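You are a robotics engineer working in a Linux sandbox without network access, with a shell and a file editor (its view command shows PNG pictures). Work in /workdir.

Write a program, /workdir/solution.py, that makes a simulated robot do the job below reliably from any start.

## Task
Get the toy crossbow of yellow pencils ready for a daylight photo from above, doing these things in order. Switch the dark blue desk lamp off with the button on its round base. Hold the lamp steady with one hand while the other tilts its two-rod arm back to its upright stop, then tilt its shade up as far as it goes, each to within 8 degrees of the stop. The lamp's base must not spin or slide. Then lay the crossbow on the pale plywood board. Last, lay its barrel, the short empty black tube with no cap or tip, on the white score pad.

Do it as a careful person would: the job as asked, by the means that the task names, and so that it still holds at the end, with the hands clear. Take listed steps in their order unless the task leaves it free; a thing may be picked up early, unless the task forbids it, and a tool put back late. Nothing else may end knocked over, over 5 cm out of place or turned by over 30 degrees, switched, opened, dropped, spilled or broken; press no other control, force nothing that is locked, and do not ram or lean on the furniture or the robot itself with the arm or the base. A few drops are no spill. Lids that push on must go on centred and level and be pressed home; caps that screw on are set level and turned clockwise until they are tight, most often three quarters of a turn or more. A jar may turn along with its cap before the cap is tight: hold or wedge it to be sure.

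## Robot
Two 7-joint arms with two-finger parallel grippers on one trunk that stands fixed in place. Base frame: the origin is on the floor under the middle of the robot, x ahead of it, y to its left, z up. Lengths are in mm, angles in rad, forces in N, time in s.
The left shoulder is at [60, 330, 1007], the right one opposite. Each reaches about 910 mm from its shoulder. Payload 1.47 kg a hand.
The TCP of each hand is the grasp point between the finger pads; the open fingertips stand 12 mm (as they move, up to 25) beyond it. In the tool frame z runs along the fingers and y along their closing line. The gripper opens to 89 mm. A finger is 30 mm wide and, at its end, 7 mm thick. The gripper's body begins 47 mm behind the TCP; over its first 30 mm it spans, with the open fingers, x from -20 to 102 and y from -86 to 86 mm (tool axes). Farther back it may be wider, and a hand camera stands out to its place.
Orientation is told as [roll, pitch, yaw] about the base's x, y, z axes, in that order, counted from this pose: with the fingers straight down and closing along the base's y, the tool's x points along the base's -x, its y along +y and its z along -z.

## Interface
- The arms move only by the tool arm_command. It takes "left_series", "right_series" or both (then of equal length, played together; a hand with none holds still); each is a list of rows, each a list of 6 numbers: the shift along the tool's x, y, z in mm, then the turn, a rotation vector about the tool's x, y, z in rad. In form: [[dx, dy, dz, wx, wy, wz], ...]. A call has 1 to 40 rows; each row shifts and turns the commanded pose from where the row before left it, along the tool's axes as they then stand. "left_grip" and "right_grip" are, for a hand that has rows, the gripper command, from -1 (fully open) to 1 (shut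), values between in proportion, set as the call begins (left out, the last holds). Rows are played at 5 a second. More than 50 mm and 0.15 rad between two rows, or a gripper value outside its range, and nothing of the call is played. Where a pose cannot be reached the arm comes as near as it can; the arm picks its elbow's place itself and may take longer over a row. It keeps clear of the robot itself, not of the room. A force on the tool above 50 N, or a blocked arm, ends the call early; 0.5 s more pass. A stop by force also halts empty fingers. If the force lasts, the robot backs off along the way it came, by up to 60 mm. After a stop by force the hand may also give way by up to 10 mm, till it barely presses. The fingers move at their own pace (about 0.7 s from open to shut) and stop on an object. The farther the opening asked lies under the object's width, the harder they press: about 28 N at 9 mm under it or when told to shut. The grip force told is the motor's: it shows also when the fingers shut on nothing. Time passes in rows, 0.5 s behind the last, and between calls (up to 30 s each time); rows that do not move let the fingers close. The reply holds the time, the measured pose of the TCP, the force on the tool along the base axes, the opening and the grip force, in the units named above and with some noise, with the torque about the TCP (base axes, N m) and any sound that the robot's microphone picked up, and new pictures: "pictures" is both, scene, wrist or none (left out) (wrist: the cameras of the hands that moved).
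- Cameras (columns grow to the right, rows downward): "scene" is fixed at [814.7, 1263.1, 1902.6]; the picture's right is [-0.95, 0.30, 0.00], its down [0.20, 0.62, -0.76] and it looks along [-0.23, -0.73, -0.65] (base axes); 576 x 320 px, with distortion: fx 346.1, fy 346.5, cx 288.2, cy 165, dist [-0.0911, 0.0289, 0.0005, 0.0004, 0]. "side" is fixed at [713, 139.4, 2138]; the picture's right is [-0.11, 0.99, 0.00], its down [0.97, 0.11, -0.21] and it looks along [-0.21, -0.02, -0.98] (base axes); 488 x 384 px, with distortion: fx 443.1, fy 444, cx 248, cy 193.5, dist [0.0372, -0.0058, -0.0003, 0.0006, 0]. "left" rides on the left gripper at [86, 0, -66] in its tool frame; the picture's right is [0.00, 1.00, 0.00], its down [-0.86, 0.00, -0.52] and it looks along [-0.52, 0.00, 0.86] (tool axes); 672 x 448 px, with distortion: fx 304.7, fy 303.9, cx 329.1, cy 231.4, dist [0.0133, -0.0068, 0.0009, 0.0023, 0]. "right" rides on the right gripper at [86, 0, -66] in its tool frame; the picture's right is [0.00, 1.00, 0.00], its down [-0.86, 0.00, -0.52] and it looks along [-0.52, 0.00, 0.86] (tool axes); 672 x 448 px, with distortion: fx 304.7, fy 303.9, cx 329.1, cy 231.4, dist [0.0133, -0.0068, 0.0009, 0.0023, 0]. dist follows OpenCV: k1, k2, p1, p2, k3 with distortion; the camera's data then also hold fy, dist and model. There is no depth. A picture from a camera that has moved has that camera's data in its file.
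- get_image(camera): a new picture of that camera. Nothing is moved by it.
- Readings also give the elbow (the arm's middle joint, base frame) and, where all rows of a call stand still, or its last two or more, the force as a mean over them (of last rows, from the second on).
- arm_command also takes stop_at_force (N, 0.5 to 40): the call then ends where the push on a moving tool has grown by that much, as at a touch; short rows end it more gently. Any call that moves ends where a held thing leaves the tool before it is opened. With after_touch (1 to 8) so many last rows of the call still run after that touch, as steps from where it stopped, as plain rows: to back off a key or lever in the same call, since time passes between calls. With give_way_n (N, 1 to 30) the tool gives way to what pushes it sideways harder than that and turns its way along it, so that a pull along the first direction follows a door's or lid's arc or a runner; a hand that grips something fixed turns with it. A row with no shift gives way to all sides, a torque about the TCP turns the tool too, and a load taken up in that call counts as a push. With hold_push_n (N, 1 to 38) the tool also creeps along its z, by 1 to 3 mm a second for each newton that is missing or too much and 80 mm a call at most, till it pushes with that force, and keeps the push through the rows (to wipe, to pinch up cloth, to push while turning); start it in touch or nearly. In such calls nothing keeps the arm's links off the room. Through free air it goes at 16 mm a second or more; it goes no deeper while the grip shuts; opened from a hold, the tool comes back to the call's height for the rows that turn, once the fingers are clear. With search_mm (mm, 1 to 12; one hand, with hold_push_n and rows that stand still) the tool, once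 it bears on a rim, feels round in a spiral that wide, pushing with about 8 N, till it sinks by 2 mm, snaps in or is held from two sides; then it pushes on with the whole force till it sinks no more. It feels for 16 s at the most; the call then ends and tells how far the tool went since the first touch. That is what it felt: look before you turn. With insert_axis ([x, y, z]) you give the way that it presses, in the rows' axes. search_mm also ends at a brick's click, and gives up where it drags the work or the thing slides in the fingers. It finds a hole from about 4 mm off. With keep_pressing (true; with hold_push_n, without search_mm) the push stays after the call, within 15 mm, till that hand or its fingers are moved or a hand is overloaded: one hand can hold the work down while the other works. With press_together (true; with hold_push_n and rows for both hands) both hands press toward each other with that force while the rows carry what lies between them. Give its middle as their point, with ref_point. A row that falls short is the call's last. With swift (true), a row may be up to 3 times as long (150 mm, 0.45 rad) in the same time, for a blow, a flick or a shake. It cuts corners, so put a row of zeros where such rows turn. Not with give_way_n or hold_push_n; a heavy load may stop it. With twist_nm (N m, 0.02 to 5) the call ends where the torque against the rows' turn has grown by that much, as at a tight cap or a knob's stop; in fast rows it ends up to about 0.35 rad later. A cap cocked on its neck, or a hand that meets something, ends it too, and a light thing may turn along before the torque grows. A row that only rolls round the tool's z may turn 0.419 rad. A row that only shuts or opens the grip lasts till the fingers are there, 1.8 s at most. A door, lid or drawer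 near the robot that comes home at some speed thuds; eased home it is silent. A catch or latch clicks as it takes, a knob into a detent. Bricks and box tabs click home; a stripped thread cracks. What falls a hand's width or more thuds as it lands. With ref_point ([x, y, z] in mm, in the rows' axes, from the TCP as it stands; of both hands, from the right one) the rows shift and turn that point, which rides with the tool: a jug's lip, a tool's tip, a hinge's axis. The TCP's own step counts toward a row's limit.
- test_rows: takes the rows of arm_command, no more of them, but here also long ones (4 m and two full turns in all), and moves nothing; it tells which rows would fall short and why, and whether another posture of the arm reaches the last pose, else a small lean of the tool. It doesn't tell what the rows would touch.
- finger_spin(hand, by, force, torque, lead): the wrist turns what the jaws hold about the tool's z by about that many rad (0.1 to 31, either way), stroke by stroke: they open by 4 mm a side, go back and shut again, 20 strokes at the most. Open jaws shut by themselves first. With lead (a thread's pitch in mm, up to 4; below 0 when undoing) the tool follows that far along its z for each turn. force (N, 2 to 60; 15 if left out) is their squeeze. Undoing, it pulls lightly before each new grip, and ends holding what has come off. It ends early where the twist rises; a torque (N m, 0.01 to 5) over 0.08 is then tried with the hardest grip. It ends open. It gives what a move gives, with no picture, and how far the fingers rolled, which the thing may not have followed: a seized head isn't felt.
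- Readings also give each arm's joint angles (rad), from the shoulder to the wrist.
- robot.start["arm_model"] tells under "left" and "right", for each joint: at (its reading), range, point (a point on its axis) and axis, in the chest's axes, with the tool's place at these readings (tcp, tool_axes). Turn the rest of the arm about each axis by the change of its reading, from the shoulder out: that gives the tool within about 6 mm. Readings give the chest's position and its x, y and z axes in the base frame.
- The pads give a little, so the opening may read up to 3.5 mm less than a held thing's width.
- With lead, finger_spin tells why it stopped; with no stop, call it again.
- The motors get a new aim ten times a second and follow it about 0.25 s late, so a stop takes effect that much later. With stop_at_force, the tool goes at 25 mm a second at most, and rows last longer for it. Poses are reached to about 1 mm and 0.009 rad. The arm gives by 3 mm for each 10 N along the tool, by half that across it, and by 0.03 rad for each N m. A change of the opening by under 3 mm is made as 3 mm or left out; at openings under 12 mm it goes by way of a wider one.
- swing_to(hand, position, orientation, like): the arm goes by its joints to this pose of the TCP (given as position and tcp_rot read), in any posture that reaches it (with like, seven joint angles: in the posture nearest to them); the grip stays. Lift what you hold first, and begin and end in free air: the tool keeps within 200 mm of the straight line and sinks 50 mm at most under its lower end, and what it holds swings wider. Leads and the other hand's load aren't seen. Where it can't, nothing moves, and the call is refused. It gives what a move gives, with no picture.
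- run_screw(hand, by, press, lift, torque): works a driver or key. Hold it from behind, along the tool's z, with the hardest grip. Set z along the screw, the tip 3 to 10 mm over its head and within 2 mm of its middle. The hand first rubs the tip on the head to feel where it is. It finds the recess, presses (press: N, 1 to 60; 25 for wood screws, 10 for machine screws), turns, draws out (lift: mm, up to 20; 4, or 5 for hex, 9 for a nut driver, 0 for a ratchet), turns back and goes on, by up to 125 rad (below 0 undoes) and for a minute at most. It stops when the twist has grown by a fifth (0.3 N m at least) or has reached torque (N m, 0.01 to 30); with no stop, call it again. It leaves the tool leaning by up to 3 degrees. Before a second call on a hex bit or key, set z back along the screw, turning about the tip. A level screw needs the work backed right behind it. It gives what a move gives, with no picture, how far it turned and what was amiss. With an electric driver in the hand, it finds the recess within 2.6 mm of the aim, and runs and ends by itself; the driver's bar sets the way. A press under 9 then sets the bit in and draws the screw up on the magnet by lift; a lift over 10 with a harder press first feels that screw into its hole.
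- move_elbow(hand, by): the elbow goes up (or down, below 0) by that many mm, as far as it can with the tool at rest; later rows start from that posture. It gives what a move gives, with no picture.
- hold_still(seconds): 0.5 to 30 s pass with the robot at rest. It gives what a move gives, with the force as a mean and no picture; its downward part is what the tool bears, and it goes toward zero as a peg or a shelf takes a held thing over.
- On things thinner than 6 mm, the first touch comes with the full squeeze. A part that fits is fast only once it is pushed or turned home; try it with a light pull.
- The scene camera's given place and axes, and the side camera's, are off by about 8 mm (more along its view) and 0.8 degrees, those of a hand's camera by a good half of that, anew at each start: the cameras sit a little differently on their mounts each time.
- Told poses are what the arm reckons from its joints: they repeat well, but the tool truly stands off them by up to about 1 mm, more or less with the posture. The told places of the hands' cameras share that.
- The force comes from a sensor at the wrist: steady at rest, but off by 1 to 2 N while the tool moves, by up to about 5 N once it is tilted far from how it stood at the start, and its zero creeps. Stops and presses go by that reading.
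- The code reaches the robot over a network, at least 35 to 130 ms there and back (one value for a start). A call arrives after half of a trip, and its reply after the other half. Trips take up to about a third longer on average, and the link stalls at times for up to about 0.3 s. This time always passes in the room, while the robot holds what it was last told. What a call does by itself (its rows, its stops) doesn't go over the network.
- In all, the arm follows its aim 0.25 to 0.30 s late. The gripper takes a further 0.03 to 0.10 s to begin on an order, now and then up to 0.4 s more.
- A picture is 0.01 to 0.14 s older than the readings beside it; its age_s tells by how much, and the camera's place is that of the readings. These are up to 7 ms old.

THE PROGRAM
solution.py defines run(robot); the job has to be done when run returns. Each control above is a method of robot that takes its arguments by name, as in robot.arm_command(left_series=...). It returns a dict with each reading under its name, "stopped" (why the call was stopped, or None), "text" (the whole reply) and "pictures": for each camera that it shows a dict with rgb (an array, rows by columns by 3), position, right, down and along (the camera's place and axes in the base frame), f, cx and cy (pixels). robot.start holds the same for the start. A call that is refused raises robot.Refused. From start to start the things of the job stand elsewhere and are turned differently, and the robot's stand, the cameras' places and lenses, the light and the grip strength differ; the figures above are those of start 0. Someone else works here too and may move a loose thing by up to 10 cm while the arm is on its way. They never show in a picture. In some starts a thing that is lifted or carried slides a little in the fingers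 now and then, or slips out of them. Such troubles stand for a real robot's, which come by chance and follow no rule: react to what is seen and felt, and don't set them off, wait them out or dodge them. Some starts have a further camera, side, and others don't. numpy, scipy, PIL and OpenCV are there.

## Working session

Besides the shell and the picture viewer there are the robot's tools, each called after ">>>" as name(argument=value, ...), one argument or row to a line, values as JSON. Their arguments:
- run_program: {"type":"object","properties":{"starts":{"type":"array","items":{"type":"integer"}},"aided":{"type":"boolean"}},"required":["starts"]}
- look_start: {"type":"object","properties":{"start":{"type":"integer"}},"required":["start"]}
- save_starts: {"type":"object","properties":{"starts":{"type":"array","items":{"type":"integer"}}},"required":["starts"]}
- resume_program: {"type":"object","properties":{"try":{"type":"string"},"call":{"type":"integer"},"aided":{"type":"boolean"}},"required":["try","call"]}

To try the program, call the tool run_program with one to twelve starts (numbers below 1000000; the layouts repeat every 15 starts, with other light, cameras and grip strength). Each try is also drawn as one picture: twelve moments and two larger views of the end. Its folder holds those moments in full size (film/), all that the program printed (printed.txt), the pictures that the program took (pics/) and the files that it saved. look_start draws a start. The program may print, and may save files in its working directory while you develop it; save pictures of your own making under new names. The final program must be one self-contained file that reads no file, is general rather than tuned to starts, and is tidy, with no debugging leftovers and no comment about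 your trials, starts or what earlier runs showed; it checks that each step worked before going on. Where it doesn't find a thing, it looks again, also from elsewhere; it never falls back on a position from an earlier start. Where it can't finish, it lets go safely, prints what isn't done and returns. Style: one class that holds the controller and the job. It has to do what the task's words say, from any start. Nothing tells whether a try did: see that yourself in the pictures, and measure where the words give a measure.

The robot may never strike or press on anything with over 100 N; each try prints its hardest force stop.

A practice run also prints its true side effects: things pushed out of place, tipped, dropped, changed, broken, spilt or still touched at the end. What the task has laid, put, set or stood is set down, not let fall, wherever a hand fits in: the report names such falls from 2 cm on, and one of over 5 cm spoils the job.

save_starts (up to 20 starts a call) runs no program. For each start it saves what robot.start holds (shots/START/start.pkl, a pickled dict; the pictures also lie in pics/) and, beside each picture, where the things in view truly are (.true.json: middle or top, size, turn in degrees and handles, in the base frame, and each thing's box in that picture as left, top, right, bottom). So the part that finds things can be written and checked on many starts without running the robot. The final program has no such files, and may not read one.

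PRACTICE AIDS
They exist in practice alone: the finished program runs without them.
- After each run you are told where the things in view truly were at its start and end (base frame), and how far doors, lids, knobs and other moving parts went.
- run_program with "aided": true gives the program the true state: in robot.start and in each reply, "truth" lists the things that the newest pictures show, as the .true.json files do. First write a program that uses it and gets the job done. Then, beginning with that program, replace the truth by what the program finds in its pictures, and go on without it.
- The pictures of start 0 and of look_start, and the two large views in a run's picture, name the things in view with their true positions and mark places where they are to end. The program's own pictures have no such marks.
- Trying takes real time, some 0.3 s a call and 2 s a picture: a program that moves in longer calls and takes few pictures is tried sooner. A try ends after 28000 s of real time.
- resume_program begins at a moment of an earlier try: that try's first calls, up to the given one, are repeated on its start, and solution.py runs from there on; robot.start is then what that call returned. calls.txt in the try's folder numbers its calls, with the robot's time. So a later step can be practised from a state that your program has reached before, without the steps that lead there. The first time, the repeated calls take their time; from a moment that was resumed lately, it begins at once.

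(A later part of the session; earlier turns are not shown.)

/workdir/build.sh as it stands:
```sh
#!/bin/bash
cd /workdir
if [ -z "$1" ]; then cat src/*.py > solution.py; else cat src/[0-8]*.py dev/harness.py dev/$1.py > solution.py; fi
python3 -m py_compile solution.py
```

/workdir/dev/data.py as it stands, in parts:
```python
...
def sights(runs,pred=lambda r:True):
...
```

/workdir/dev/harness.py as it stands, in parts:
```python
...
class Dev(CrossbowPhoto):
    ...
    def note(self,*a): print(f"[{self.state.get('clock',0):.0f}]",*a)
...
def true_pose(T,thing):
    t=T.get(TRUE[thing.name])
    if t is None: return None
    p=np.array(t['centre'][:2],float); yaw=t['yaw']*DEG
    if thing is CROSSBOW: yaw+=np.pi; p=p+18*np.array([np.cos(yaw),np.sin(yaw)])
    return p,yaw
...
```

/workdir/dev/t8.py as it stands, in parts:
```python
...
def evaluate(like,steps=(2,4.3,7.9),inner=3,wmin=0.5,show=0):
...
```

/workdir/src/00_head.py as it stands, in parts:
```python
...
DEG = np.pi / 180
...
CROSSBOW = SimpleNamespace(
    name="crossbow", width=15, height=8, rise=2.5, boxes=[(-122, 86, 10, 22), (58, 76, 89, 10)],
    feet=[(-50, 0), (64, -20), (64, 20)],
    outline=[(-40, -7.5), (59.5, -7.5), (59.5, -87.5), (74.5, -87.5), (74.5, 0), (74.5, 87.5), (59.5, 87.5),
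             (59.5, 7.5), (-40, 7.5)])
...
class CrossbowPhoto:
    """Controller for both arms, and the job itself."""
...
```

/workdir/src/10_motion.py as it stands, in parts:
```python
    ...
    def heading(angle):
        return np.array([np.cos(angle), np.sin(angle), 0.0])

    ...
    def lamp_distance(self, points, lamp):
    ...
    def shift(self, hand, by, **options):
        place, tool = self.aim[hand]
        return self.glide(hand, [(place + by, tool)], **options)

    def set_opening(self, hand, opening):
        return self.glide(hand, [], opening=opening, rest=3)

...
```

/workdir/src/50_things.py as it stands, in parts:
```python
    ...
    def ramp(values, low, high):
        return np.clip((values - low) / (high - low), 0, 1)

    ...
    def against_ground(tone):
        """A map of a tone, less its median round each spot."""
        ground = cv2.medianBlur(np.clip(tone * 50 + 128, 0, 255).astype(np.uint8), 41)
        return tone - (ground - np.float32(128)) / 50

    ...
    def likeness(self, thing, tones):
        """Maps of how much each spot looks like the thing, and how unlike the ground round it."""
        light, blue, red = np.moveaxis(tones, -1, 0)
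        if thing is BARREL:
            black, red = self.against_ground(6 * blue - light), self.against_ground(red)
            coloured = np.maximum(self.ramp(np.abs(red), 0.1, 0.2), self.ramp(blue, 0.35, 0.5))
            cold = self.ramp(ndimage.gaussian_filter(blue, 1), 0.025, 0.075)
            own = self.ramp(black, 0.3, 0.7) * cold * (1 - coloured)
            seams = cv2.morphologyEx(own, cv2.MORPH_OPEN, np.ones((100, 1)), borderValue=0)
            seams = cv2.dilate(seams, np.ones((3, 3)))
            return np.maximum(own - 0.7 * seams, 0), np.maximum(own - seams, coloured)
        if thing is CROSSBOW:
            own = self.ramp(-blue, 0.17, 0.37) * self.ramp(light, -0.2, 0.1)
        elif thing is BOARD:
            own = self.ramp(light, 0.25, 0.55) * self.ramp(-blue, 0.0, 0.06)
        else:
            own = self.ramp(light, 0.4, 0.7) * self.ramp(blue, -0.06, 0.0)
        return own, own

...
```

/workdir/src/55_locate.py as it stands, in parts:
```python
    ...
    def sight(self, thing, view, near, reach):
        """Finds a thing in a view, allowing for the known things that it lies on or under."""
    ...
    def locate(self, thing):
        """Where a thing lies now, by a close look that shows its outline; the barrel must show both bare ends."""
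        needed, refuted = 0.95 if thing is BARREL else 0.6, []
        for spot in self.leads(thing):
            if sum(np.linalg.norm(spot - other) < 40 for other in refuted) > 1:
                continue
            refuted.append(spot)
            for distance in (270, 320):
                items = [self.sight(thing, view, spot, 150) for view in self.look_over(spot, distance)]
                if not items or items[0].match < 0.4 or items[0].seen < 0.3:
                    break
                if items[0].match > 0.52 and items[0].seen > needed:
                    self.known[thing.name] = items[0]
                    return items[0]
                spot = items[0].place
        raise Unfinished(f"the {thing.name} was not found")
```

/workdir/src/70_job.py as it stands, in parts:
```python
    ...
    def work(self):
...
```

View /workdir/out/t12.png

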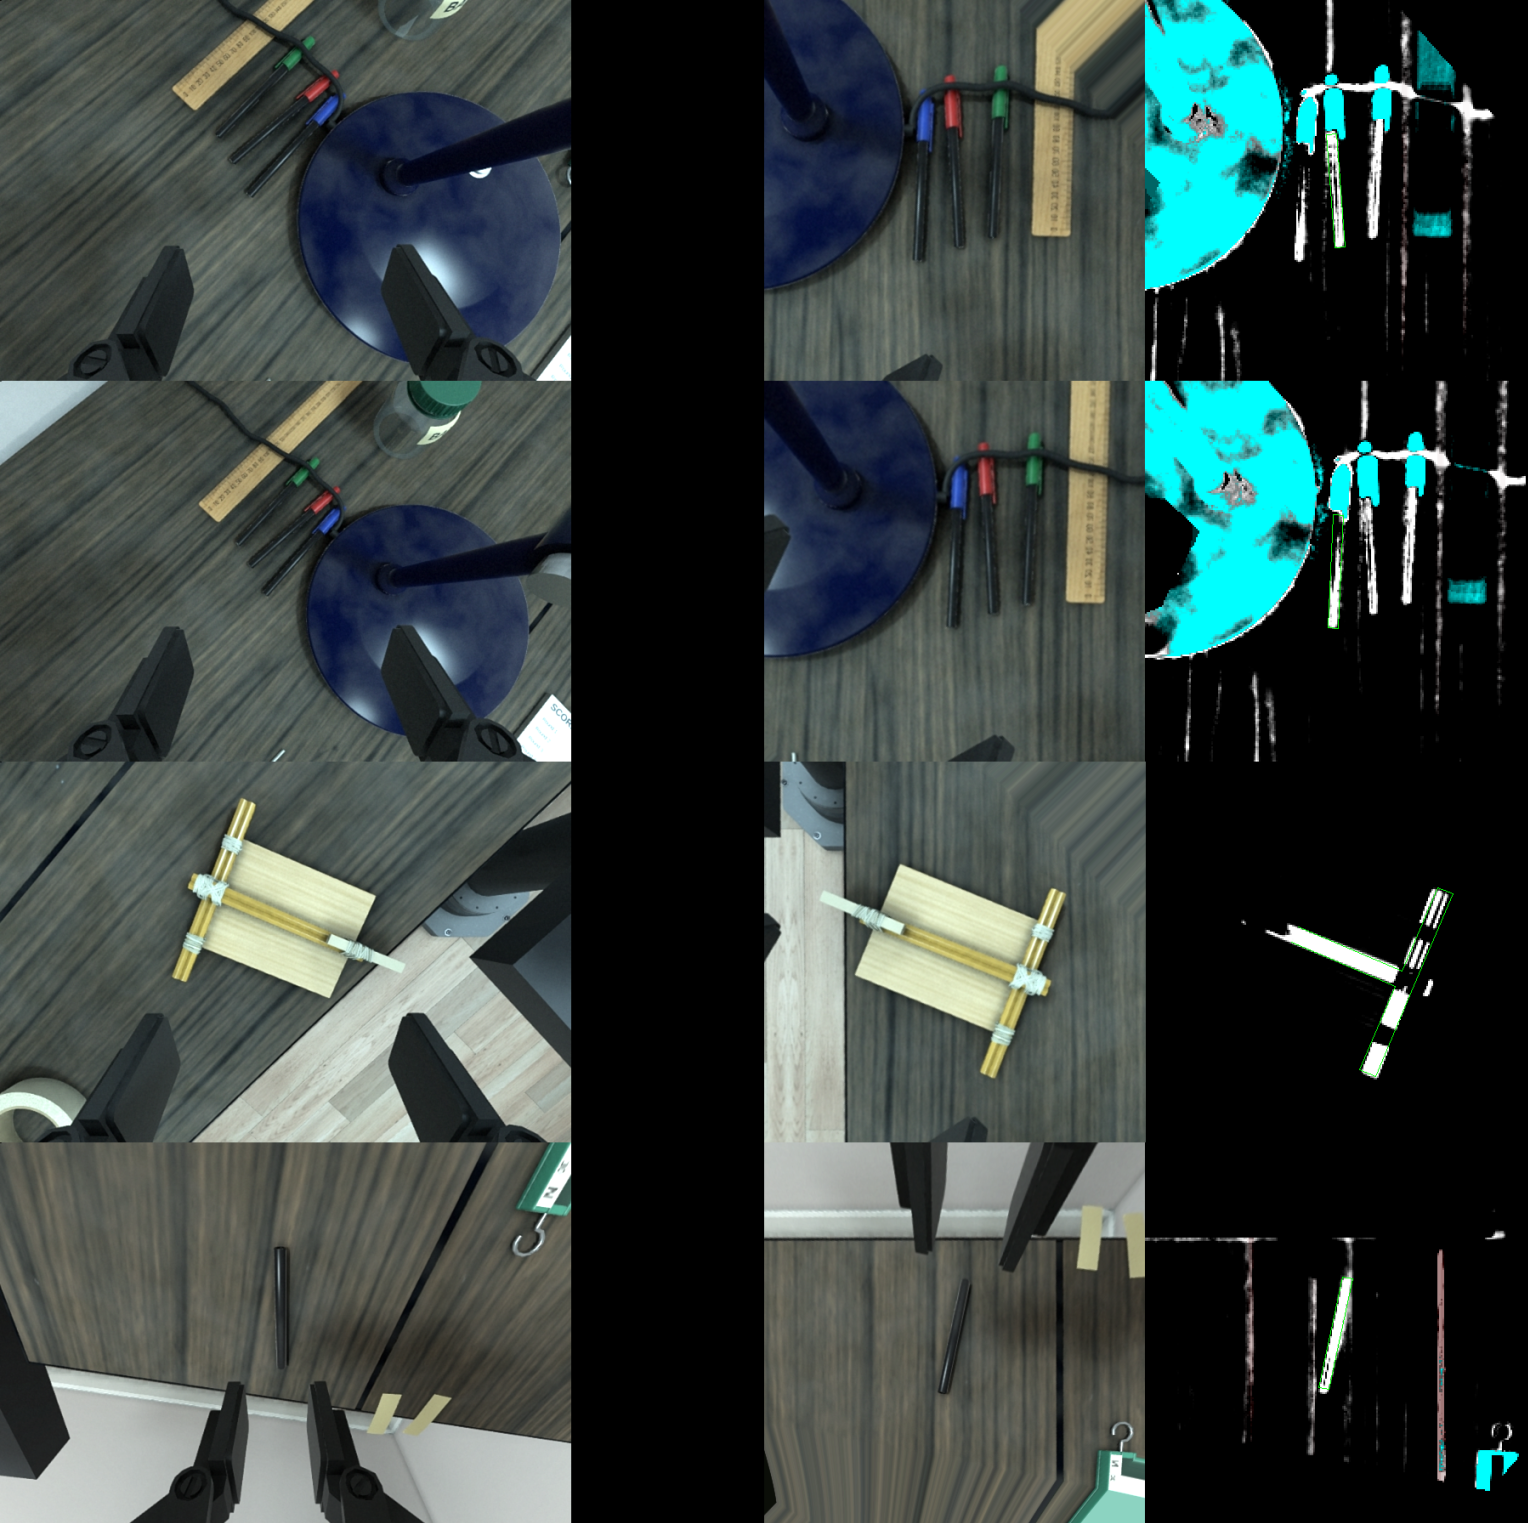

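```bash
cd /workdir/dev && (python3 mkbar.py 010_start29 010_start17 010_start23 & python3 mkbar.py 010_start20 010_start24 010_start28; wait) && cat > t13.py <<'E'
from t8 import *
def mk(w=1,dil=1):
    def like(t):
        light,blue,red=np.moveaxis(t,-1,0)
        black,red=c.against_ground(6*blue-light),c.against_ground(red)
        col=np.maximum(R(np.abs(red),.1,.2),R(blue,.35,.5))
        own=R(black,.3,.7)*R(ndimage.gaussian_filter(blue,1),.025,.075)*(1-col)
        seams=cv2.dilate(cv2.morphologyEx(own,cv2.MORPH_OPEN,np.ones((100,1)),borderValue=0),np.ones((3,3)))
        return np.maximum(own-.7*seams,0),np.maximum(own-seams,w*cv2.dilate(col,np.ones((dil,dil))))
    return like
for kw in [dict(),dict(w=2),dict(w=3),dict(w=2,dil=3)]:
    print(kw,end=' '); evaluate(mk(**kw),show=9 if kw==dict(w=2) else 0)
E
python3 t13.py
cat > t14.py <<'E'
from data import *
runs=[os.path.basename(r) for r in sorted(glob.glob('/workdir/runs/0[01][09]_start*'))]
base=CrossbowPhoto.likeness
def variant(k,lo=.17,hi=.37):
    def f(self,thing,tones):
        light,blue,red=np.moveaxis(tones,-1,0)
        own=self.ramp(-blue,lo,hi)*self.ramp(light,-.2,.1)
        own=cv2.morphologyEx(own,cv2.MORPH_CLOSE,np.ones((k,k)))
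        return own,own
    return f
V={'k1':variant(1),'k3':variant(3),'k5':variant(5),'k5b':variant(5,.15,.3),'k9':variant(9)}
res={k:[] for k in V}; Dev.note=lambda *a:None
for c,v,r in sights(runs,lambda r:r['thing']=='crossbow' and r['by'] in('locate','pick_up')):
    t=true_pose(v.truth,CROSSBOW)
    for k,f in V.items():
        Dev.likeness=f; s=CrossbowPhoto.sight(c,CROSSBOW,v,r.near,min(r.reach,40))
        res[k].append((s.match,s.seen,*(s.place[:2]-t[0]),((s.yaw-t[1])/DEG+180)%360-180))
for k,a in res.items():
    a=np.array(a); print(k,len(a),np.sort(a[:,0])[:8],'med %.2f'%np.median(a[:,0]),'rms',np.sqrt((a[:,2:]**2).mean(0)),'max',np.abs(a[:,2:]).max(0))
E
python3 t14.py
```

```text
010_start20 27 10
010_start24 23 10
010_start28 24 10
010_start29 25 8
010_start17 18 9
010_start23 25 9
{} true [0.59 0.6  0.61 0.62 0.62 0.63 0.63 0.64] med 0.89  false [0.52 0.48 0.47 0.47 0.43 0.42 0.42 0.42]
{'w': 2} true [0.59 0.6  0.61 0.62 0.62 0.63 0.63 0.64] med 0.89  false [0.52 0.47 0.47 0.43 0.42 0.42 0.42 0.42]
{'w': 3} true [0.59 0.6  0.61 0.62 0.62 0.63 0.63 0.64] med 0.89  false [0.52 0.47 0.47 0.43 0.42 0.42 0.42 0.42]
{'w': 2, 'dil': 3} true [0.59 0.6  0.61 0.62 0.62 0.62 0.63 0.63] med 0.89  false [0.52 0.47 0.47 0.43 0.42 0.42 0.42 0.42]
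k1 52 [0.5  0.56 0.59 0.59 0.59 0.67 0.69 0.69] med 0.75 rms [2.34 2.53 1.2 ] max [4.45 7.15 1.72]
k3 52 [0.56 0.68 0.7  0.7  0.7  0.72 0.72 0.72] med 0.75 rms [2.37 2.47 1.23] max [4.45 6.02 1.72]
k5 52 [0.57 0.68 0.7  0.71 0.72 0.72 0.72 0.73] med 0.76 rms [2.38 2.47 1.24] max [4.45 6.02 1.72]
k5b 52 [0.6  0.67 0.68 0.68 0.7  0.71 0.71 0.72] med 0.75 rms [2.37 2.47 1.23] max [4.41 6.02 1.72]
k9 52 [0.61 0.69 0.72 0.72 0.73 0.73 0.73 0.74] med 0.77 rms [2.39 2.43 1.24] max [4.64 6.02 1.72]
```

View /workdir/out/t8.png

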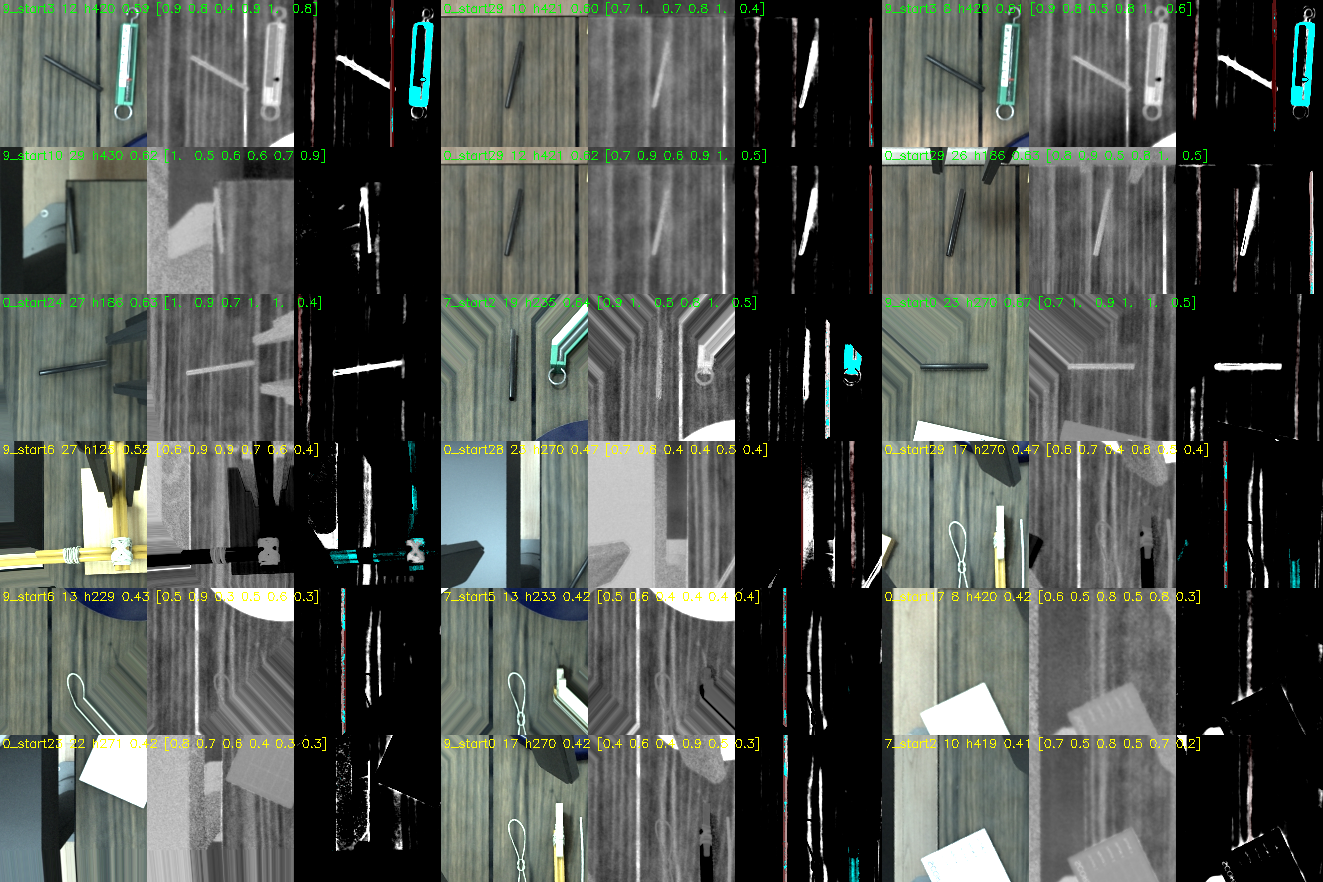

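```bash
cd /workdir && python3 - <<'E'
def sub(p,*pairs):
    s=open('src/'+p).read()
    for a,b in pairs:
        assert s.count(a)==1,(p,a,s.count(a))
        s=s.replace(a,b)
    open('src/'+p,'w').write(s)
sub('50_things.py',
("np.maximum(own - seams, coloured)","np.maximum(own - seams, 2 * coloured)"),
('''"""Maps of how much each spot looks like the thing, and how unlike the ground round it."""''',
'''"""Maps of how much each spot looks like the thing, and how unlike the ground round it.

        The barrel is a colder black than the desk's grain and shorter than its seams; colour beside it is a pen's cap.
        """'''),
("""            own = self.ramp(-blue, 0.17, 0.37) * self.ramp(light, -0.2, 0.1)
""","""            yellow = self.ramp(-blue, 0.17, 0.37) * self.ramp(light, -0.2, 0.1)
            own = cv2.morphologyEx(yellow, cv2.MORPH_CLOSE, np.ones((7, 7)))
"""))
sub('55_locate.py',("items[0].match > 0.52","items[0].match > 0.55"))
E
cat > dev/ex8.py <<'E'

class Faulty(Dev):
    """Own fault injection for practice: wrong beliefs and an opened grip."""
    def __init__(self,robot):
        super().__init__(robot); self.tries={}; self.rng=np.random.default_rng(int(abs(robot.start['left_position'][0])*10))
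    def off(self,item):
        for _ in range(100):
            d=self.heading(self.rng.uniform(0,6.28))*self.rng.uniform(50,100)
            if item.place[0]+d[0]>290 and self.lamp_distance(item.place+d,self.lamp)>70: break
        self.note('FAULT belief',item.thing.name,d)
        item.place=item.place+d; item.yaw+=self.rng.uniform(-.4,.4)
    def move(self,item,plate):
        n=self.tries[item.thing.name]=self.tries.get(item.thing.name,0)+1
        self.drop=n==2
        if n==1: self.off(item)
        if n==3: self.off(plate)
        return super().move(item,plate)
    def carry(self,goal):
        if self.drop:
            self.drop=False; hand=self.held.hand; item=self.known[self.held.thing.name]
            d=(goal.place-item.place)*(1,1,0)*self.rng.uniform(.15,.8)
            self.shift(hand,d,step=20); self.note('FAULT drop'); self.set_opening(hand,40); self.set_opening(hand,0)
        return super().carry(goal)

def run(robot):
    import io, contextlib
    c=Faulty(robot)
    with open('log.txt','w') as f, contextlib.redirect_stdout(f):
        try: c.work()
        except Exception:
            import traceback; traceback.print_exc(file=f)
    print(''.join(open('log.txt').readlines()[-1:] + [l for l in open('log.txt') if l.startswith(('Done','Stopped','The lamp'))]))
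E
./build.sh ex8; awk 'length>120{print FILENAME":"FNR": "length}' src/*.py
```

```text
(no output)
```

>>> run_program(
  starts=[16,19,22,26,27,25],
  aided=true,
)

```text
start 16: the program ran to its end; ended at 214 s after 110 calls; force stops 0; side effects: none; picture: runs/011_start16/film.png
truly, at the start (base frame, mm): lamp button middle [660.0, 260.0, 779.0], slid to -0.0 (shut 0.0, open 3.0); desk lamp middle [650.0, 330.0, 863.0], turned -90.0 degrees; lamp arm middle [644.0, 330.0, 1061.0], turned to 15.3 degrees (shut -25.0, open 35.0); lamp head middle [461.0, 331.0, 1161.0], turned to 0.0 degrees (shut -50.0, open 25.0); pencil crossbow middle [628.0, 647.0, 760.0], turned -90.0 degrees; plywood board middle [391.0, 586.0, 756.0], turned -22.0 degrees; pen barrel middle [342.0, 38.0, 754.0], turned -59.0 degrees; score pad middle [300.0, 395.0, 753.0], turned 132.0 degrees
truly, at the end (base frame, mm): lamp button middle [660.0, 260.0, 779.0], slid to -0.0 (shut 0.0, open 3.0); desk lamp middle [650.0, 330.0, 863.0], turned -90.0 degrees; lamp arm middle [725.0, 330.0, 1080.0], turned to -25.0 degrees (shut -25.0, open 35.0); lamp head middle [727.0, 331.0, 1323.0], turned to -50.0 degrees (shut -50.0, open 25.0); pencil crossbow middle [628.0, 647.0, 760.0], turned -90.0 degrees; plywood board middle [391.0, 586.0, 756.0], turned -22.0 degrees; pen barrel middle [342.0, 38.0, 754.0], turned -59.0 degrees; score pad middle [300.0, 395.0, 753.0], turned 132.0 degrees
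truly, parts that move: lamp button slides from 0 (shut) to 3 (open) mm: -0 at the start, -0 to 0.4 on the way, -0 at the end; lamp arm turns from -25 (shut) to 35 (open) degrees: 15.3 at the start, -25 to 15.8 on the way, -25 at the end; lamp head turns from -50 (shut) to 25 (open) degrees: 0 at the start, -50 to 0.5 on the way, -50 at the end; clothes peg trigger turns from 0 (shut) to 19 (open) degrees: -0 at the start, -0 to -0 on the way, -0 at the end; spring balance hook slides from 0 (shut) to 62 (open) mm: 0 at the start, 0 to 0 on the way, 0 at the end; kitchen scale tare button slides from 0 (shut) to 2 (open) mm: -0 at the start, -0 to -0 on the way, -0 at the end
    swi l t=214 p=[129.4, 638.6, 1180.3] F=[0.3, 0.2, 1.0] w=88.8    dq=0.03
Stopped: no hand can take the crossbow to the board. Not done: lay the crossbow on the board; lay the barrel on the score pad; check that both still lie in place.

start 19: the program ran to its end; ended at 491 s after 274 calls; force stops 0; side effects: none; picture: runs/011_start19/film.png
truly, at the start (base frame, mm): lamp button middle [710.0, 210.0, 779.0], slid to -0.0 (shut 0.0, open 3.0); desk lamp middle [700.0, 280.0, 863.0], turned -90.0 degrees; lamp arm middle [694.0, 280.0, 1061.0], turned to 15.3 degrees (shut -25.0, open 35.0); lamp head middle [511.0, 281.0, 1161.0], turned to 0.0 degrees (shut -50.0, open 25.0); pencil crossbow middle [678.0, 597.0, 760.0], turned -90.0 degrees; plywood board middle [353.0, 601.0, 756.0], turned -46.0 degrees; pen barrel middle [414.0, -43.0, 754.0], turned 120.0 degrees; score pad middle [351.0, 210.0, 753.0], turned -43.0 degrees
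truly, at the end (base frame, mm): lamp button middle [710.0, 210.0, 779.0], slid to -0.0 (shut 0.0, open 3.0); desk lamp middle [700.0, 280.0, 863.0], turned -90.0 degrees; lamp arm middle [775.0, 280.0, 1080.0], turned to -25.0 degrees (shut -25.0, open 35.0); lamp head middle [777.0, 281.0, 1323.0], turned to -50.0 degrees (shut -50.0, open 25.0); pencil crossbow middle [362.0, 588.0, 772.0], turned -45.0 degrees; plywood board middle [353.0, 601.0, 756.0], turned -46.0 degrees; pen barrel middle [352.0, 209.0, 760.0], turned 138.0 degrees; score pad middle [351.0, 210.0, 753.0], turned -43.0 degrees
truly, parts that move: lamp button slides from 0 (shut) to 3 (open) mm: -0 at the start, -0 to 2.2 on the way, -0 at the end; lamp arm turns from -25 (shut) to 35 (open) degrees: 15.3 at the start, -25 to 15.8 on the way, -25 at the end; lamp head turns from -50 (shut) to 25 (open) degrees: 0 at the start, -50 to 0.5 on the way, -50 at the end; clothes peg trigger turns from 0 (shut) to 19 (open) degrees: -0 at the start, -0 to -0 on the way, -0 at the end; spring balance hook slides from 0 (shut) to 62 (open) mm: 0 at the start, 0 to 0 on the way, 0 at the end; kitchen scale tare button slides from 0 (shut) to 2 (open) mm: -0 at the start, -0 to -0 on the way, -0 at the end
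    swi l t=491 p=[129.6, 638.6, 1180.8] F=[0.3, 0.2, -0.4] w=88.8    dq=0.04
Done: the lamp is off and tilted back, and the crossbow and its barrel are laid out.

start 22: the program ran to its end; ended at 405 s after 227 calls; force stops 0; side effects: none; picture: runs/011_start22/film.png
truly, at the start (base frame, mm): lamp button middle [710.0, 210.0, 779.0], slid to -0.0 (shut 0.0, open 3.0); desk lamp middle [700.0, 280.0, 863.0], turned -90.0 degrees; lamp arm middle [694.0, 280.0, 1061.0], turned to 15.3 degrees (shut -25.0, open 35.0); lamp head middle [511.0, 281.0, 1161.0], turned to 0.0 degrees (shut -50.0, open 25.0); pencil crossbow middle [678.0, 597.0, 760.0], turned -90.0 degrees; plywood board middle [463.0, 614.0, 756.0], turned -64.0 degrees; pen barrel middle [390.0, 39.0, 754.0], turned 124.0 degrees; score pad middle [328.0, 208.0, 753.0], turned -96.0 degrees
truly, at the end (base frame, mm): lamp button middle [710.0, 210.0, 779.0], slid to -0.0 (shut 0.0, open 3.0); desk lamp middle [700.0, 280.0, 863.0], turned -90.0 degrees; lamp arm middle [775.0, 280.0, 1080.0], turned to -25.0 degrees (shut -25.0, open 35.0); lamp head middle [777.0, 281.0, 1323.0], turned to -50.0 degrees (shut -50.0, open 25.0); pencil crossbow middle [469.0, 599.0, 772.0], turned -63.0 degrees; plywood board middle [463.0, 614.0, 756.0], turned -64.0 degrees; pen barrel middle [328.0, 208.0, 760.0], turned 87.0 degrees; score pad middle [328.0, 208.0, 753.0], turned -96.0 degrees
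truly, parts that move: lamp button slides from 0 (shut) to 3 (open) mm: -0 at the start, -0 to 1.1 on the way, -0 at the end; lamp arm turns from -25 (shut) to 35 (open) degrees: 15.3 at the start, -25 to 15.8 on the way, -25 at the end; lamp head turns from -50 (shut) to 25 (open) degrees: 0 at the start, -50 to 0.4 on the way, -50 at the end; clothes peg trigger turns from 0 (shut) to 19 (open) degrees: -0 at the start, -0 to -0 on the way, -0 at the end; spring balance hook slides from 0 (shut) to 62 (open) mm: 0 at the start, 0 to 0 on the way, 0 at the end
    swi l t=405 p=[129.1, 638.0, 1180.7] F=[-0.6, 0.2, 0.0] w=88.8    dq=0.02
Done: the lamp is off and tilted back, and the crossbow and its barrel are laid out.

start 26: the program ran to its end; ended at 373 s after 196 calls; force stops 0; side effects: pencil crossbow was let fall 3 cm into its place; picture: runs/011_start26/film.png
truly, at the start (base frame, mm): lamp button middle [660.0, 160.0, 779.0], slid to -0.0 (shut 0.0, open 3.0); desk lamp middle [650.0, 230.0, 863.0], turned -90.0 degrees; lamp arm middle [644.0, 230.0, 1061.0], turned to 15.3 degrees (shut -25.0, open 35.0); lamp head middle [461.0, 231.0, 1161.0], turned to 0.0 degrees (shut -50.0, open 25.0); pencil crossbow middle [628.0, 547.0, 760.0], turned -90.0 degrees; plywood board middle [380.0, 551.0, 756.0], turned -111.0 degrees; pen barrel middle [348.0, -59.0, 754.0], turned 53.0 degrees; score pad middle [295.0, 165.0, 753.0], turned 123.0 degrees
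truly, at the end (base frame, mm): lamp button middle [660.0, 160.0, 779.0], slid to -0.0 (shut 0.0, open 3.0); desk lamp middle [650.0, 230.0, 863.0], turned -90.0 degrees; lamp arm middle [725.0, 230.0, 1080.0], turned to -25.0 degrees (shut -25.0, open 35.0); lamp head middle [727.0, 231.0, 1323.0], turned to -50.0 degrees (shut -50.0, open 25.0); pencil crossbow middle [478.0, 541.0, 762.0], turned -89.0 degrees; plywood board middle [380.0, 551.0, 756.0], turned -111.0 degrees; pen barrel middle [348.0, -59.0, 754.0], turned 53.0 degrees; score pad middle [295.0, 165.0, 753.0], turned 123.0 degrees
truly, parts that move: lamp button slides from 0 (shut) to 3 (open) mm: -0 at the start, -0 to 1.1 on the way, -0 at the end; lamp arm turns from -25 (shut) to 35 (open) degrees: 15.3 at the start, -25 to 15.8 on the way, -25 at the end; lamp head turns from -50 (shut) to 25 (open) degrees: 0 at the start, -50 to 0.4 on the way, -50 at the end; clothes peg trigger turns from 0 (shut) to 19 (open) degrees: -0 at the start, -0 to -0 on the way, -0 at the end; spring balance hook slides from 0 (shut) to 62 (open) mm: 0 at the start, 0 to 0 on the way, 0 at the end
    swi r t=373 p=[129.6, -638.3, 1180.3] F=[-0.3, -0.4, -0.1] w=88.9    dq=0.01
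Stopped: the crossbow was not found. Not done: lay the crossbow on the board; lay the barrel on the score pad; check that both still lie in place.

start 27: the program ran to its end; ended at 439 s after 241 calls; force stops 0; side effects: none; picture: runs/011_start27/film.png
truly, at the start (base frame, mm): lamp button middle [660.0, 160.0, 779.0], slid to -0.0 (shut 0.0, open 3.0); desk lamp middle [650.0, 230.0, 863.0], turned -90.0 degrees; lamp arm middle [644.0, 230.0, 1061.0], turned to 15.3 degrees (shut -25.0, open 35.0); lamp head middle [461.0, 231.0, 1161.0], turned to 0.0 degrees (shut -50.0, open 25.0); pencil crossbow middle [628.0, 547.0, 760.0], turned -90.0 degrees; plywood board middle [286.0, 557.0, 756.0], turned 64.0 degrees; pen barrel middle [307.0, 3.0, 754.0], turned 145.0 degrees; score pad middle [342.0, 271.0, 753.0], turned 76.0 degrees
truly, at the end (base frame, mm): lamp button middle [660.0, 160.0, 779.0], slid to -0.0 (shut 0.0, open 3.0); desk lamp middle [650.0, 230.0, 863.0], turned -90.0 degrees; lamp arm middle [725.0, 230.0, 1080.0], turned to -25.0 degrees (shut -25.0, open 35.0); lamp head middle [727.0, 231.0, 1323.0], turned to -50.0 degrees (shut -50.0, open 25.0); pencil crossbow middle [276.0, 543.0, 772.0], turned -117.0 degrees; plywood board middle [286.0, 557.0, 756.0], turned 64.0 degrees; pen barrel middle [341.0, 269.0, 760.0], turned 77.0 degrees; score pad middle [342.0, 271.0, 753.0], turned 76.0 degrees; clothes peg trigger middle [248.0, 486.0, 783.0], turned to -0.0 degrees (shut 0.0, open 19.0)
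truly, parts that move: lamp button slides from 0 (shut) to 3 (open) mm: -0 at the start, -0 to 2.3 on the way, -0 at the end; lamp arm turns from -25 (shut) to 35 (open) degrees: 15.3 at the start, -25 to 15.8 on the way, -25 at the end; lamp head turns from -50 (shut) to 25 (open) degrees: 0 at the start, -50 to 0.4 on the way, -50 at the end; clothes peg trigger turns from 0 (shut) to 19 (open) degrees: -0 at the start, -0 to -0 on the way, -0 at the end; spring balance hook slides from 0 (shut) to 62 (open) mm: 0 at the start, 0 to 0 on the way, 0 at the end
    swi l t=439 p=[128.5, 638.7, 1180.6] F=[0.6, 0.2, -0.1] w=88.8    dq=0.03
Done: the lamp is off and tilted back, and the crossbow and its barrel are laid out.

start 25: the program ran to its end; ended at 496 s after 272 calls; force stops 0; side effects: none; picture: runs/011_start25/film.png
truly, at the start (base frame, mm): lamp button middle [710.0, 110.0, 779.0], slid to -0.0 (shut 0.0, open 3.0); desk lamp middle [700.0, 180.0, 863.0], turned -90.0 degrees; lamp arm middle [694.0, 180.0, 1061.0], turned to 15.3 degrees (shut -25.0, open 35.0); lamp head middle [511.0, 181.0, 1161.0], turned to 0.0 degrees (shut -50.0, open 25.0); pencil crossbow middle [678.0, 497.0, 760.0], turned -90.0 degrees; plywood board middle [383.0, 516.0, 756.0], turned -124.0 degrees; pen barrel middle [279.0, -241.0, 754.0], turned -95.0 degrees; score pad middle [349.0, 180.0, 753.0], turned 60.0 degrees
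truly, at the end (base frame, mm): lamp button middle [710.0, 110.0, 779.0], slid to -0.0 (shut 0.0, open 3.0); desk lamp middle [700.0, 180.0, 863.0], turned -90.0 degrees; lamp arm middle [775.0, 180.0, 1080.0], turned to -25.0 degrees (shut -25.0, open 35.0); lamp head middle [777.0, 181.0, 1323.0], turned to -50.0 degrees (shut -50.0, open 25.0); pencil crossbow middle [371.0, 502.0, 772.0], turned -122.0 degrees; plywood board middle [383.0, 516.0, 756.0], turned -124.0 degrees; pen barrel middle [348.0, 183.0, 760.0], turned -120.0 degrees; score pad middle [349.0, 181.0, 753.0], turned 60.0 degrees
truly, parts that move: lamp button slides from 0 (shut) to 3 (open) mm: -0 at the start, -0 to 2.1 on the way, -0 at the end; lamp arm turns from -25 (shut) to 35 (open) degrees: 15.3 at the start, -25 to 15.8 on the way, -25 at the end; lamp head turns from -50 (shut) to 25 (open) degrees: 0 at the start, -50 to 0.3 on the way, -50 at the end; clothes peg trigger turns from 0 (shut) to 19 (open) degrees: -0 at the start, -0 to -0 on the way, -0 at the end; spring balance hook slides from 0 (shut) to 62 (open) mm: 0 at the start, 0 to 0 on the way, 0 at the end
    swi l t=496 p=[128.7, 638.8, 1180.8] F=[0.3, 0.6, 0.6] w=88.5    dq=0.05
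Done: the lamp is off and tilted back, and the crossbow and its barrel are laid out.
```

```bash
cd /workdir; for s in 16 26; do echo == $s; grep -v "^    swi\|route\|^    arm" runs/011_start$s/log.txt | sed -n '/tilt_lamp ->/,$p' | cut -c1-140 | grep -v "choose look_from" ; done
```

```text
== 16
[202] tilt_lamp -> 
[202] sight glimpses v5 board (391.0,585.7,749) yaw 157.4 match 1.00 seen 1.00 | err 0.0 -0.3 yaw -0.6
[202] sight glimpses v8 board (483.5,280.4,749) yaw 1.3 match 0.22 seen 0.62 | err 92.5 -305.6 yaw 23.3
[207] sight locate v16 board (391.1,585.5,749) yaw 157.3 match 1.00 seen 1.00 | err 0.1 -0.5 yaw -0.7
[207] sight glimpses v5 crossbow (631.4,664.1,749) yaw 89.6 match 0.69 seen 0.50 | err 3.4 -0.9 yaw -0.4
[207] sight glimpses v8 crossbow (263.0,-377.7,749) yaw 0.0 match 0.00 seen 0.00 | err -365.0 -1042.7 yaw -90.0
[211] sight locate v17 crossbow (628.9,663.1,749) yaw 88.6 match 0.77 seen 1.00 | err 0.9 -1.9 yaw -1.4
[211] FAULT belief crossbow [76.59 31.23  0.  ]
[211]   choose plan_move left None 0.2s
[211]   choose plan_move right None 0.2s
[211] plan_move None
[211]   choose plan_move left None 0.2s
[211]   choose plan_move right None 0.2s
[211] plan_move None
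Stopped: no hand can take the crossbow to the board. Not done: lay the crossbow on the board; lay the barrel on the score pad; check that bo
[211] put_down -> 
[211] release_lamp -> 
== 26
[200] tilt_lamp -> 
[200] sight glimpses v5 board (378.4,551.2,750) yaw 68.9 match 1.00 seen 1.00 | err -1.6 0.2 yaw -0.1
[200] sight glimpses v8 board (557.2,-287.5,750) yaw 100.2 match 0.31 seen 0.43 | err 177.2 -838.5 yaw 31.2
[204] sight locate v16 board (379.2,550.6,750) yaw 68.9 match 1.00 seen 1.00 | err -0.8 -0.4 yaw -0.1
[204] sight glimpses v5 crossbow (628.5,564.4,750) yaw 89.5 match 0.68 seen 0.65 | err 0.5 -0.6 yaw -0.5
[204] sight glimpses v8 crossbow (370.5,340.2,750) yaw 85.0 match 0.00 seen 0.00 | err -257.5 -224.8 yaw -5.0
[209] sight locate v17 crossbow (627.9,563.0,750) yaw 88.7 match 0.76 seen 1.00 | err -0.1 -2.0 yaw -1.3
[209] FAULT belief crossbow [79.07 46.29  0.  ]
[209]   choose plan_move left ('#40 cost -0.20', array([-0.39,  1.02, -0.05,  0.77,  0.04,  1.35,  0.79])) 0.2s
[209]   choose plan_move right None 0.1s
[209] plan_move ('left', {'flip': 3.141592653589793, 'lean': 0, 'roll': 0}, 'cost -0.20')
[215] sight pick_up v18 crossbow (697.9,627.6,750) yaw 175.2 match 0.23 seen 0.77 | err 69.9 62.6 yaw 85.2
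[215] pick_up -> False
[215] put_down -> 
[221] sight locate v19 board (379.0,551.1,750) yaw 68.9 match 1.00 seen 1.00 | err -1.0 0.1 yaw -0.1
[225] sight locate v20 crossbow (627.2,563.3,750) yaw 88.7 match 0.79 seen 1.00 | err -0.8 -1.7 yaw -1.3
[225]   choose plan_move left ('#0 cost -0.46', array([-0.41,  0.57,  0.02,  1.53, -0.01,  1.04, -1.97])) 0.3s
[225]   choose plan_move right None 0.1s
[225] plan_move ('left', {'flip': 0, 'lean': 0, 'roll': 0}, 'cost -0.46')
[231] sight pick_up v21 crossbow (627.2,561.0,750) yaw 89.5 match 0.85 seen 0.68 | err -0.8 -4.0 yaw -0.5
[240] pick_up -> True
[242] FAULT drop
[245]   choose carry left ('#0 cost 0.05', array([-0.43,  0.65,  0.05,  1.59, -0.04,  0.9 , -1.95])) 0.0s
[249] carry -> False
[249] carry_to_plate -> False
[253] put_down -> 
[257] sight locate v22 board (378.4,551.2,750) yaw 68.9 match 1.00 seen 0.72 | err -1.6 0.2 yaw -0.1
[259] sight locate v23 crossbow (480.1,558.0,750) yaw 88.0 match 0.34 seen 1.00 | err 2.4 -1.0 yaw -3.0
[263] sight glimpses v24 crossbow (478.3,557.9,750) yaw 89.3 match 0.57 seen 1.00 | err 0.6 -1.1 yaw -1.7
[265] sight locate v25 crossbow (477.3,558.0,750) yaw 88.9 match 0.55 seen 1.00 | err -0.4 -1.0 yaw -2.1
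[268] sight locate v26 crossbow (477.4,558.1,750) yaw 88.7 match 0.56 seen 1.00 | err -0.3 -0.9 yaw -2.3
[268] FAULT belief board [57.22 33.02  0.  ]
[268]   choose plan_move left ('#0 cost -0.56', array([-0.49,  0.14, -0.01,  2.16,  0.  ,  0.83, -2.09])) 0.4s
[268]   choose plan_move right None 0.1s
[268] plan_move ('left', {'flip': 0, 'lean': 0, 'roll': 0}, 'cost -0.56')
[275] sight pick_up v27 crossbow (477.8,549.1,762) yaw 87.3 match 0.33 seen 0.66 | err 0.1 -9.9 yaw -3.7
[275] pick_up -> False
[275] put_down -> 
[280] sight locate v28 board (379.1,550.6,750) yaw 69.4 match 0.99 seen 0.83 | err -0.9 -0.4 yaw 0.4
[282] sight locate v29 crossbow (477.6,558.2,750) yaw 88.7 match 0.54 seen 1.00 | err -0.1 -0.8 yaw -2.3
[285] sight locate v30 crossbow (477.7,558.0,750) yaw 88.7 match 0.54 seen 1.00 | err -0.0 -1.0 yaw -2.3
[287] sight glimpses v31 crossbow (477.6,558.0,750) yaw 89.1 match 0.62 seen 1.00 | err -0.1 -1.0 yaw -1.9
[290] sight locate v32 crossbow (477.7,558.1,750) yaw 88.7 match 0.53 seen 1.00 | err 0.0 -0.9 yaw -2.3
[292] sight locate v33 crossbow (477.8,558.2,750) yaw 88.7 match 0.55 seen 1.00 | err 0.1 -0.7 yaw -2.3
[296] sight glimpses v34 crossbow (476.2,559.5,750) yaw 87.0 match 0.51 seen 1.00 | err -1.4 0.5 yaw -4.0
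[304] sight glimpses v35 crossbow (766.0,307.8,750) yaw 254.6 match 0.00 seen 0.17 | err 288.4 -251.2 yaw 163.6
[308] sight glimpses v36 crossbow (654.0,-808.4,750) yaw 0.0 match 0.00 seen 0.00 | err 176.3 -1367.4 yaw -91.0
[313] sight glimpses v37 crossbow (438.3,-90.6,750) yaw 0.0 match 0.00 seen 0.00 | err -39.4 -649.6 yaw -91.0
[320] sight glimpses v38 crossbow (478.7,557.9,750) yaw 89.3 match 0.59 seen 1.00 | err 1.0 -1.1 yaw -1.7
[324] sight glimpses v39 crossbow (475.4,559.8,750) yaw 87.0 match 0.55 seen 1.00 | err -2.3 0.8 yaw -4.0
[334] sight glimpses v40 crossbow (585.4,-511.3,750) yaw 100.0 match 0.00 seen 0.00 | err 107.7 -1070.3 yaw 9.0
[338] sight glimpses v41 crossbow (463.2,-808.1,750) yaw 215.0 match 0.00 seen 0.00 | err -14.5 -1367.1 yaw 124.0
[342] sight glimpses v42 crossbow (573.1,-90.8,750) yaw 0.0 match 0.00 seen 0.00 | err 95.4 -649.8 yaw -91.0
[348] sight glimpses v43 crossbow (478.5,558.5,750) yaw 89.5 match 0.61 seen 1.00 | err 0.8 -0.5 yaw -1.5
[352] sight glimpses v44 crossbow (478.8,570.0,750) yaw 93.6 match 0.56 seen 0.49 | err 1.1 11.1 yaw 2.6
[360] sight glimpses v45 crossbow (472.0,-514.2,750) yaw 110.0 match 0.00 seen 0.00 | err -5.7 -1073.2 yaw 19.0
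[364] sight glimpses v46 crossbow (318.6,-808.0,750) yaw 0.0 match 0.00 seen 0.00 | err -159.1 -1367.0 yaw -91.0
[369] sight glimpses v47 crossbow (417.3,-90.8,750) yaw 0.0 match 0.00 seen 0.00 | err -60.4 -649.8 yaw -91.0
Stopped: the crossbow was not found. Not done: lay the crossbow on the board; lay the barrel on the score pad; check that both still lie in 
[369] put_down -> 
[369] release_lamp -> 
```

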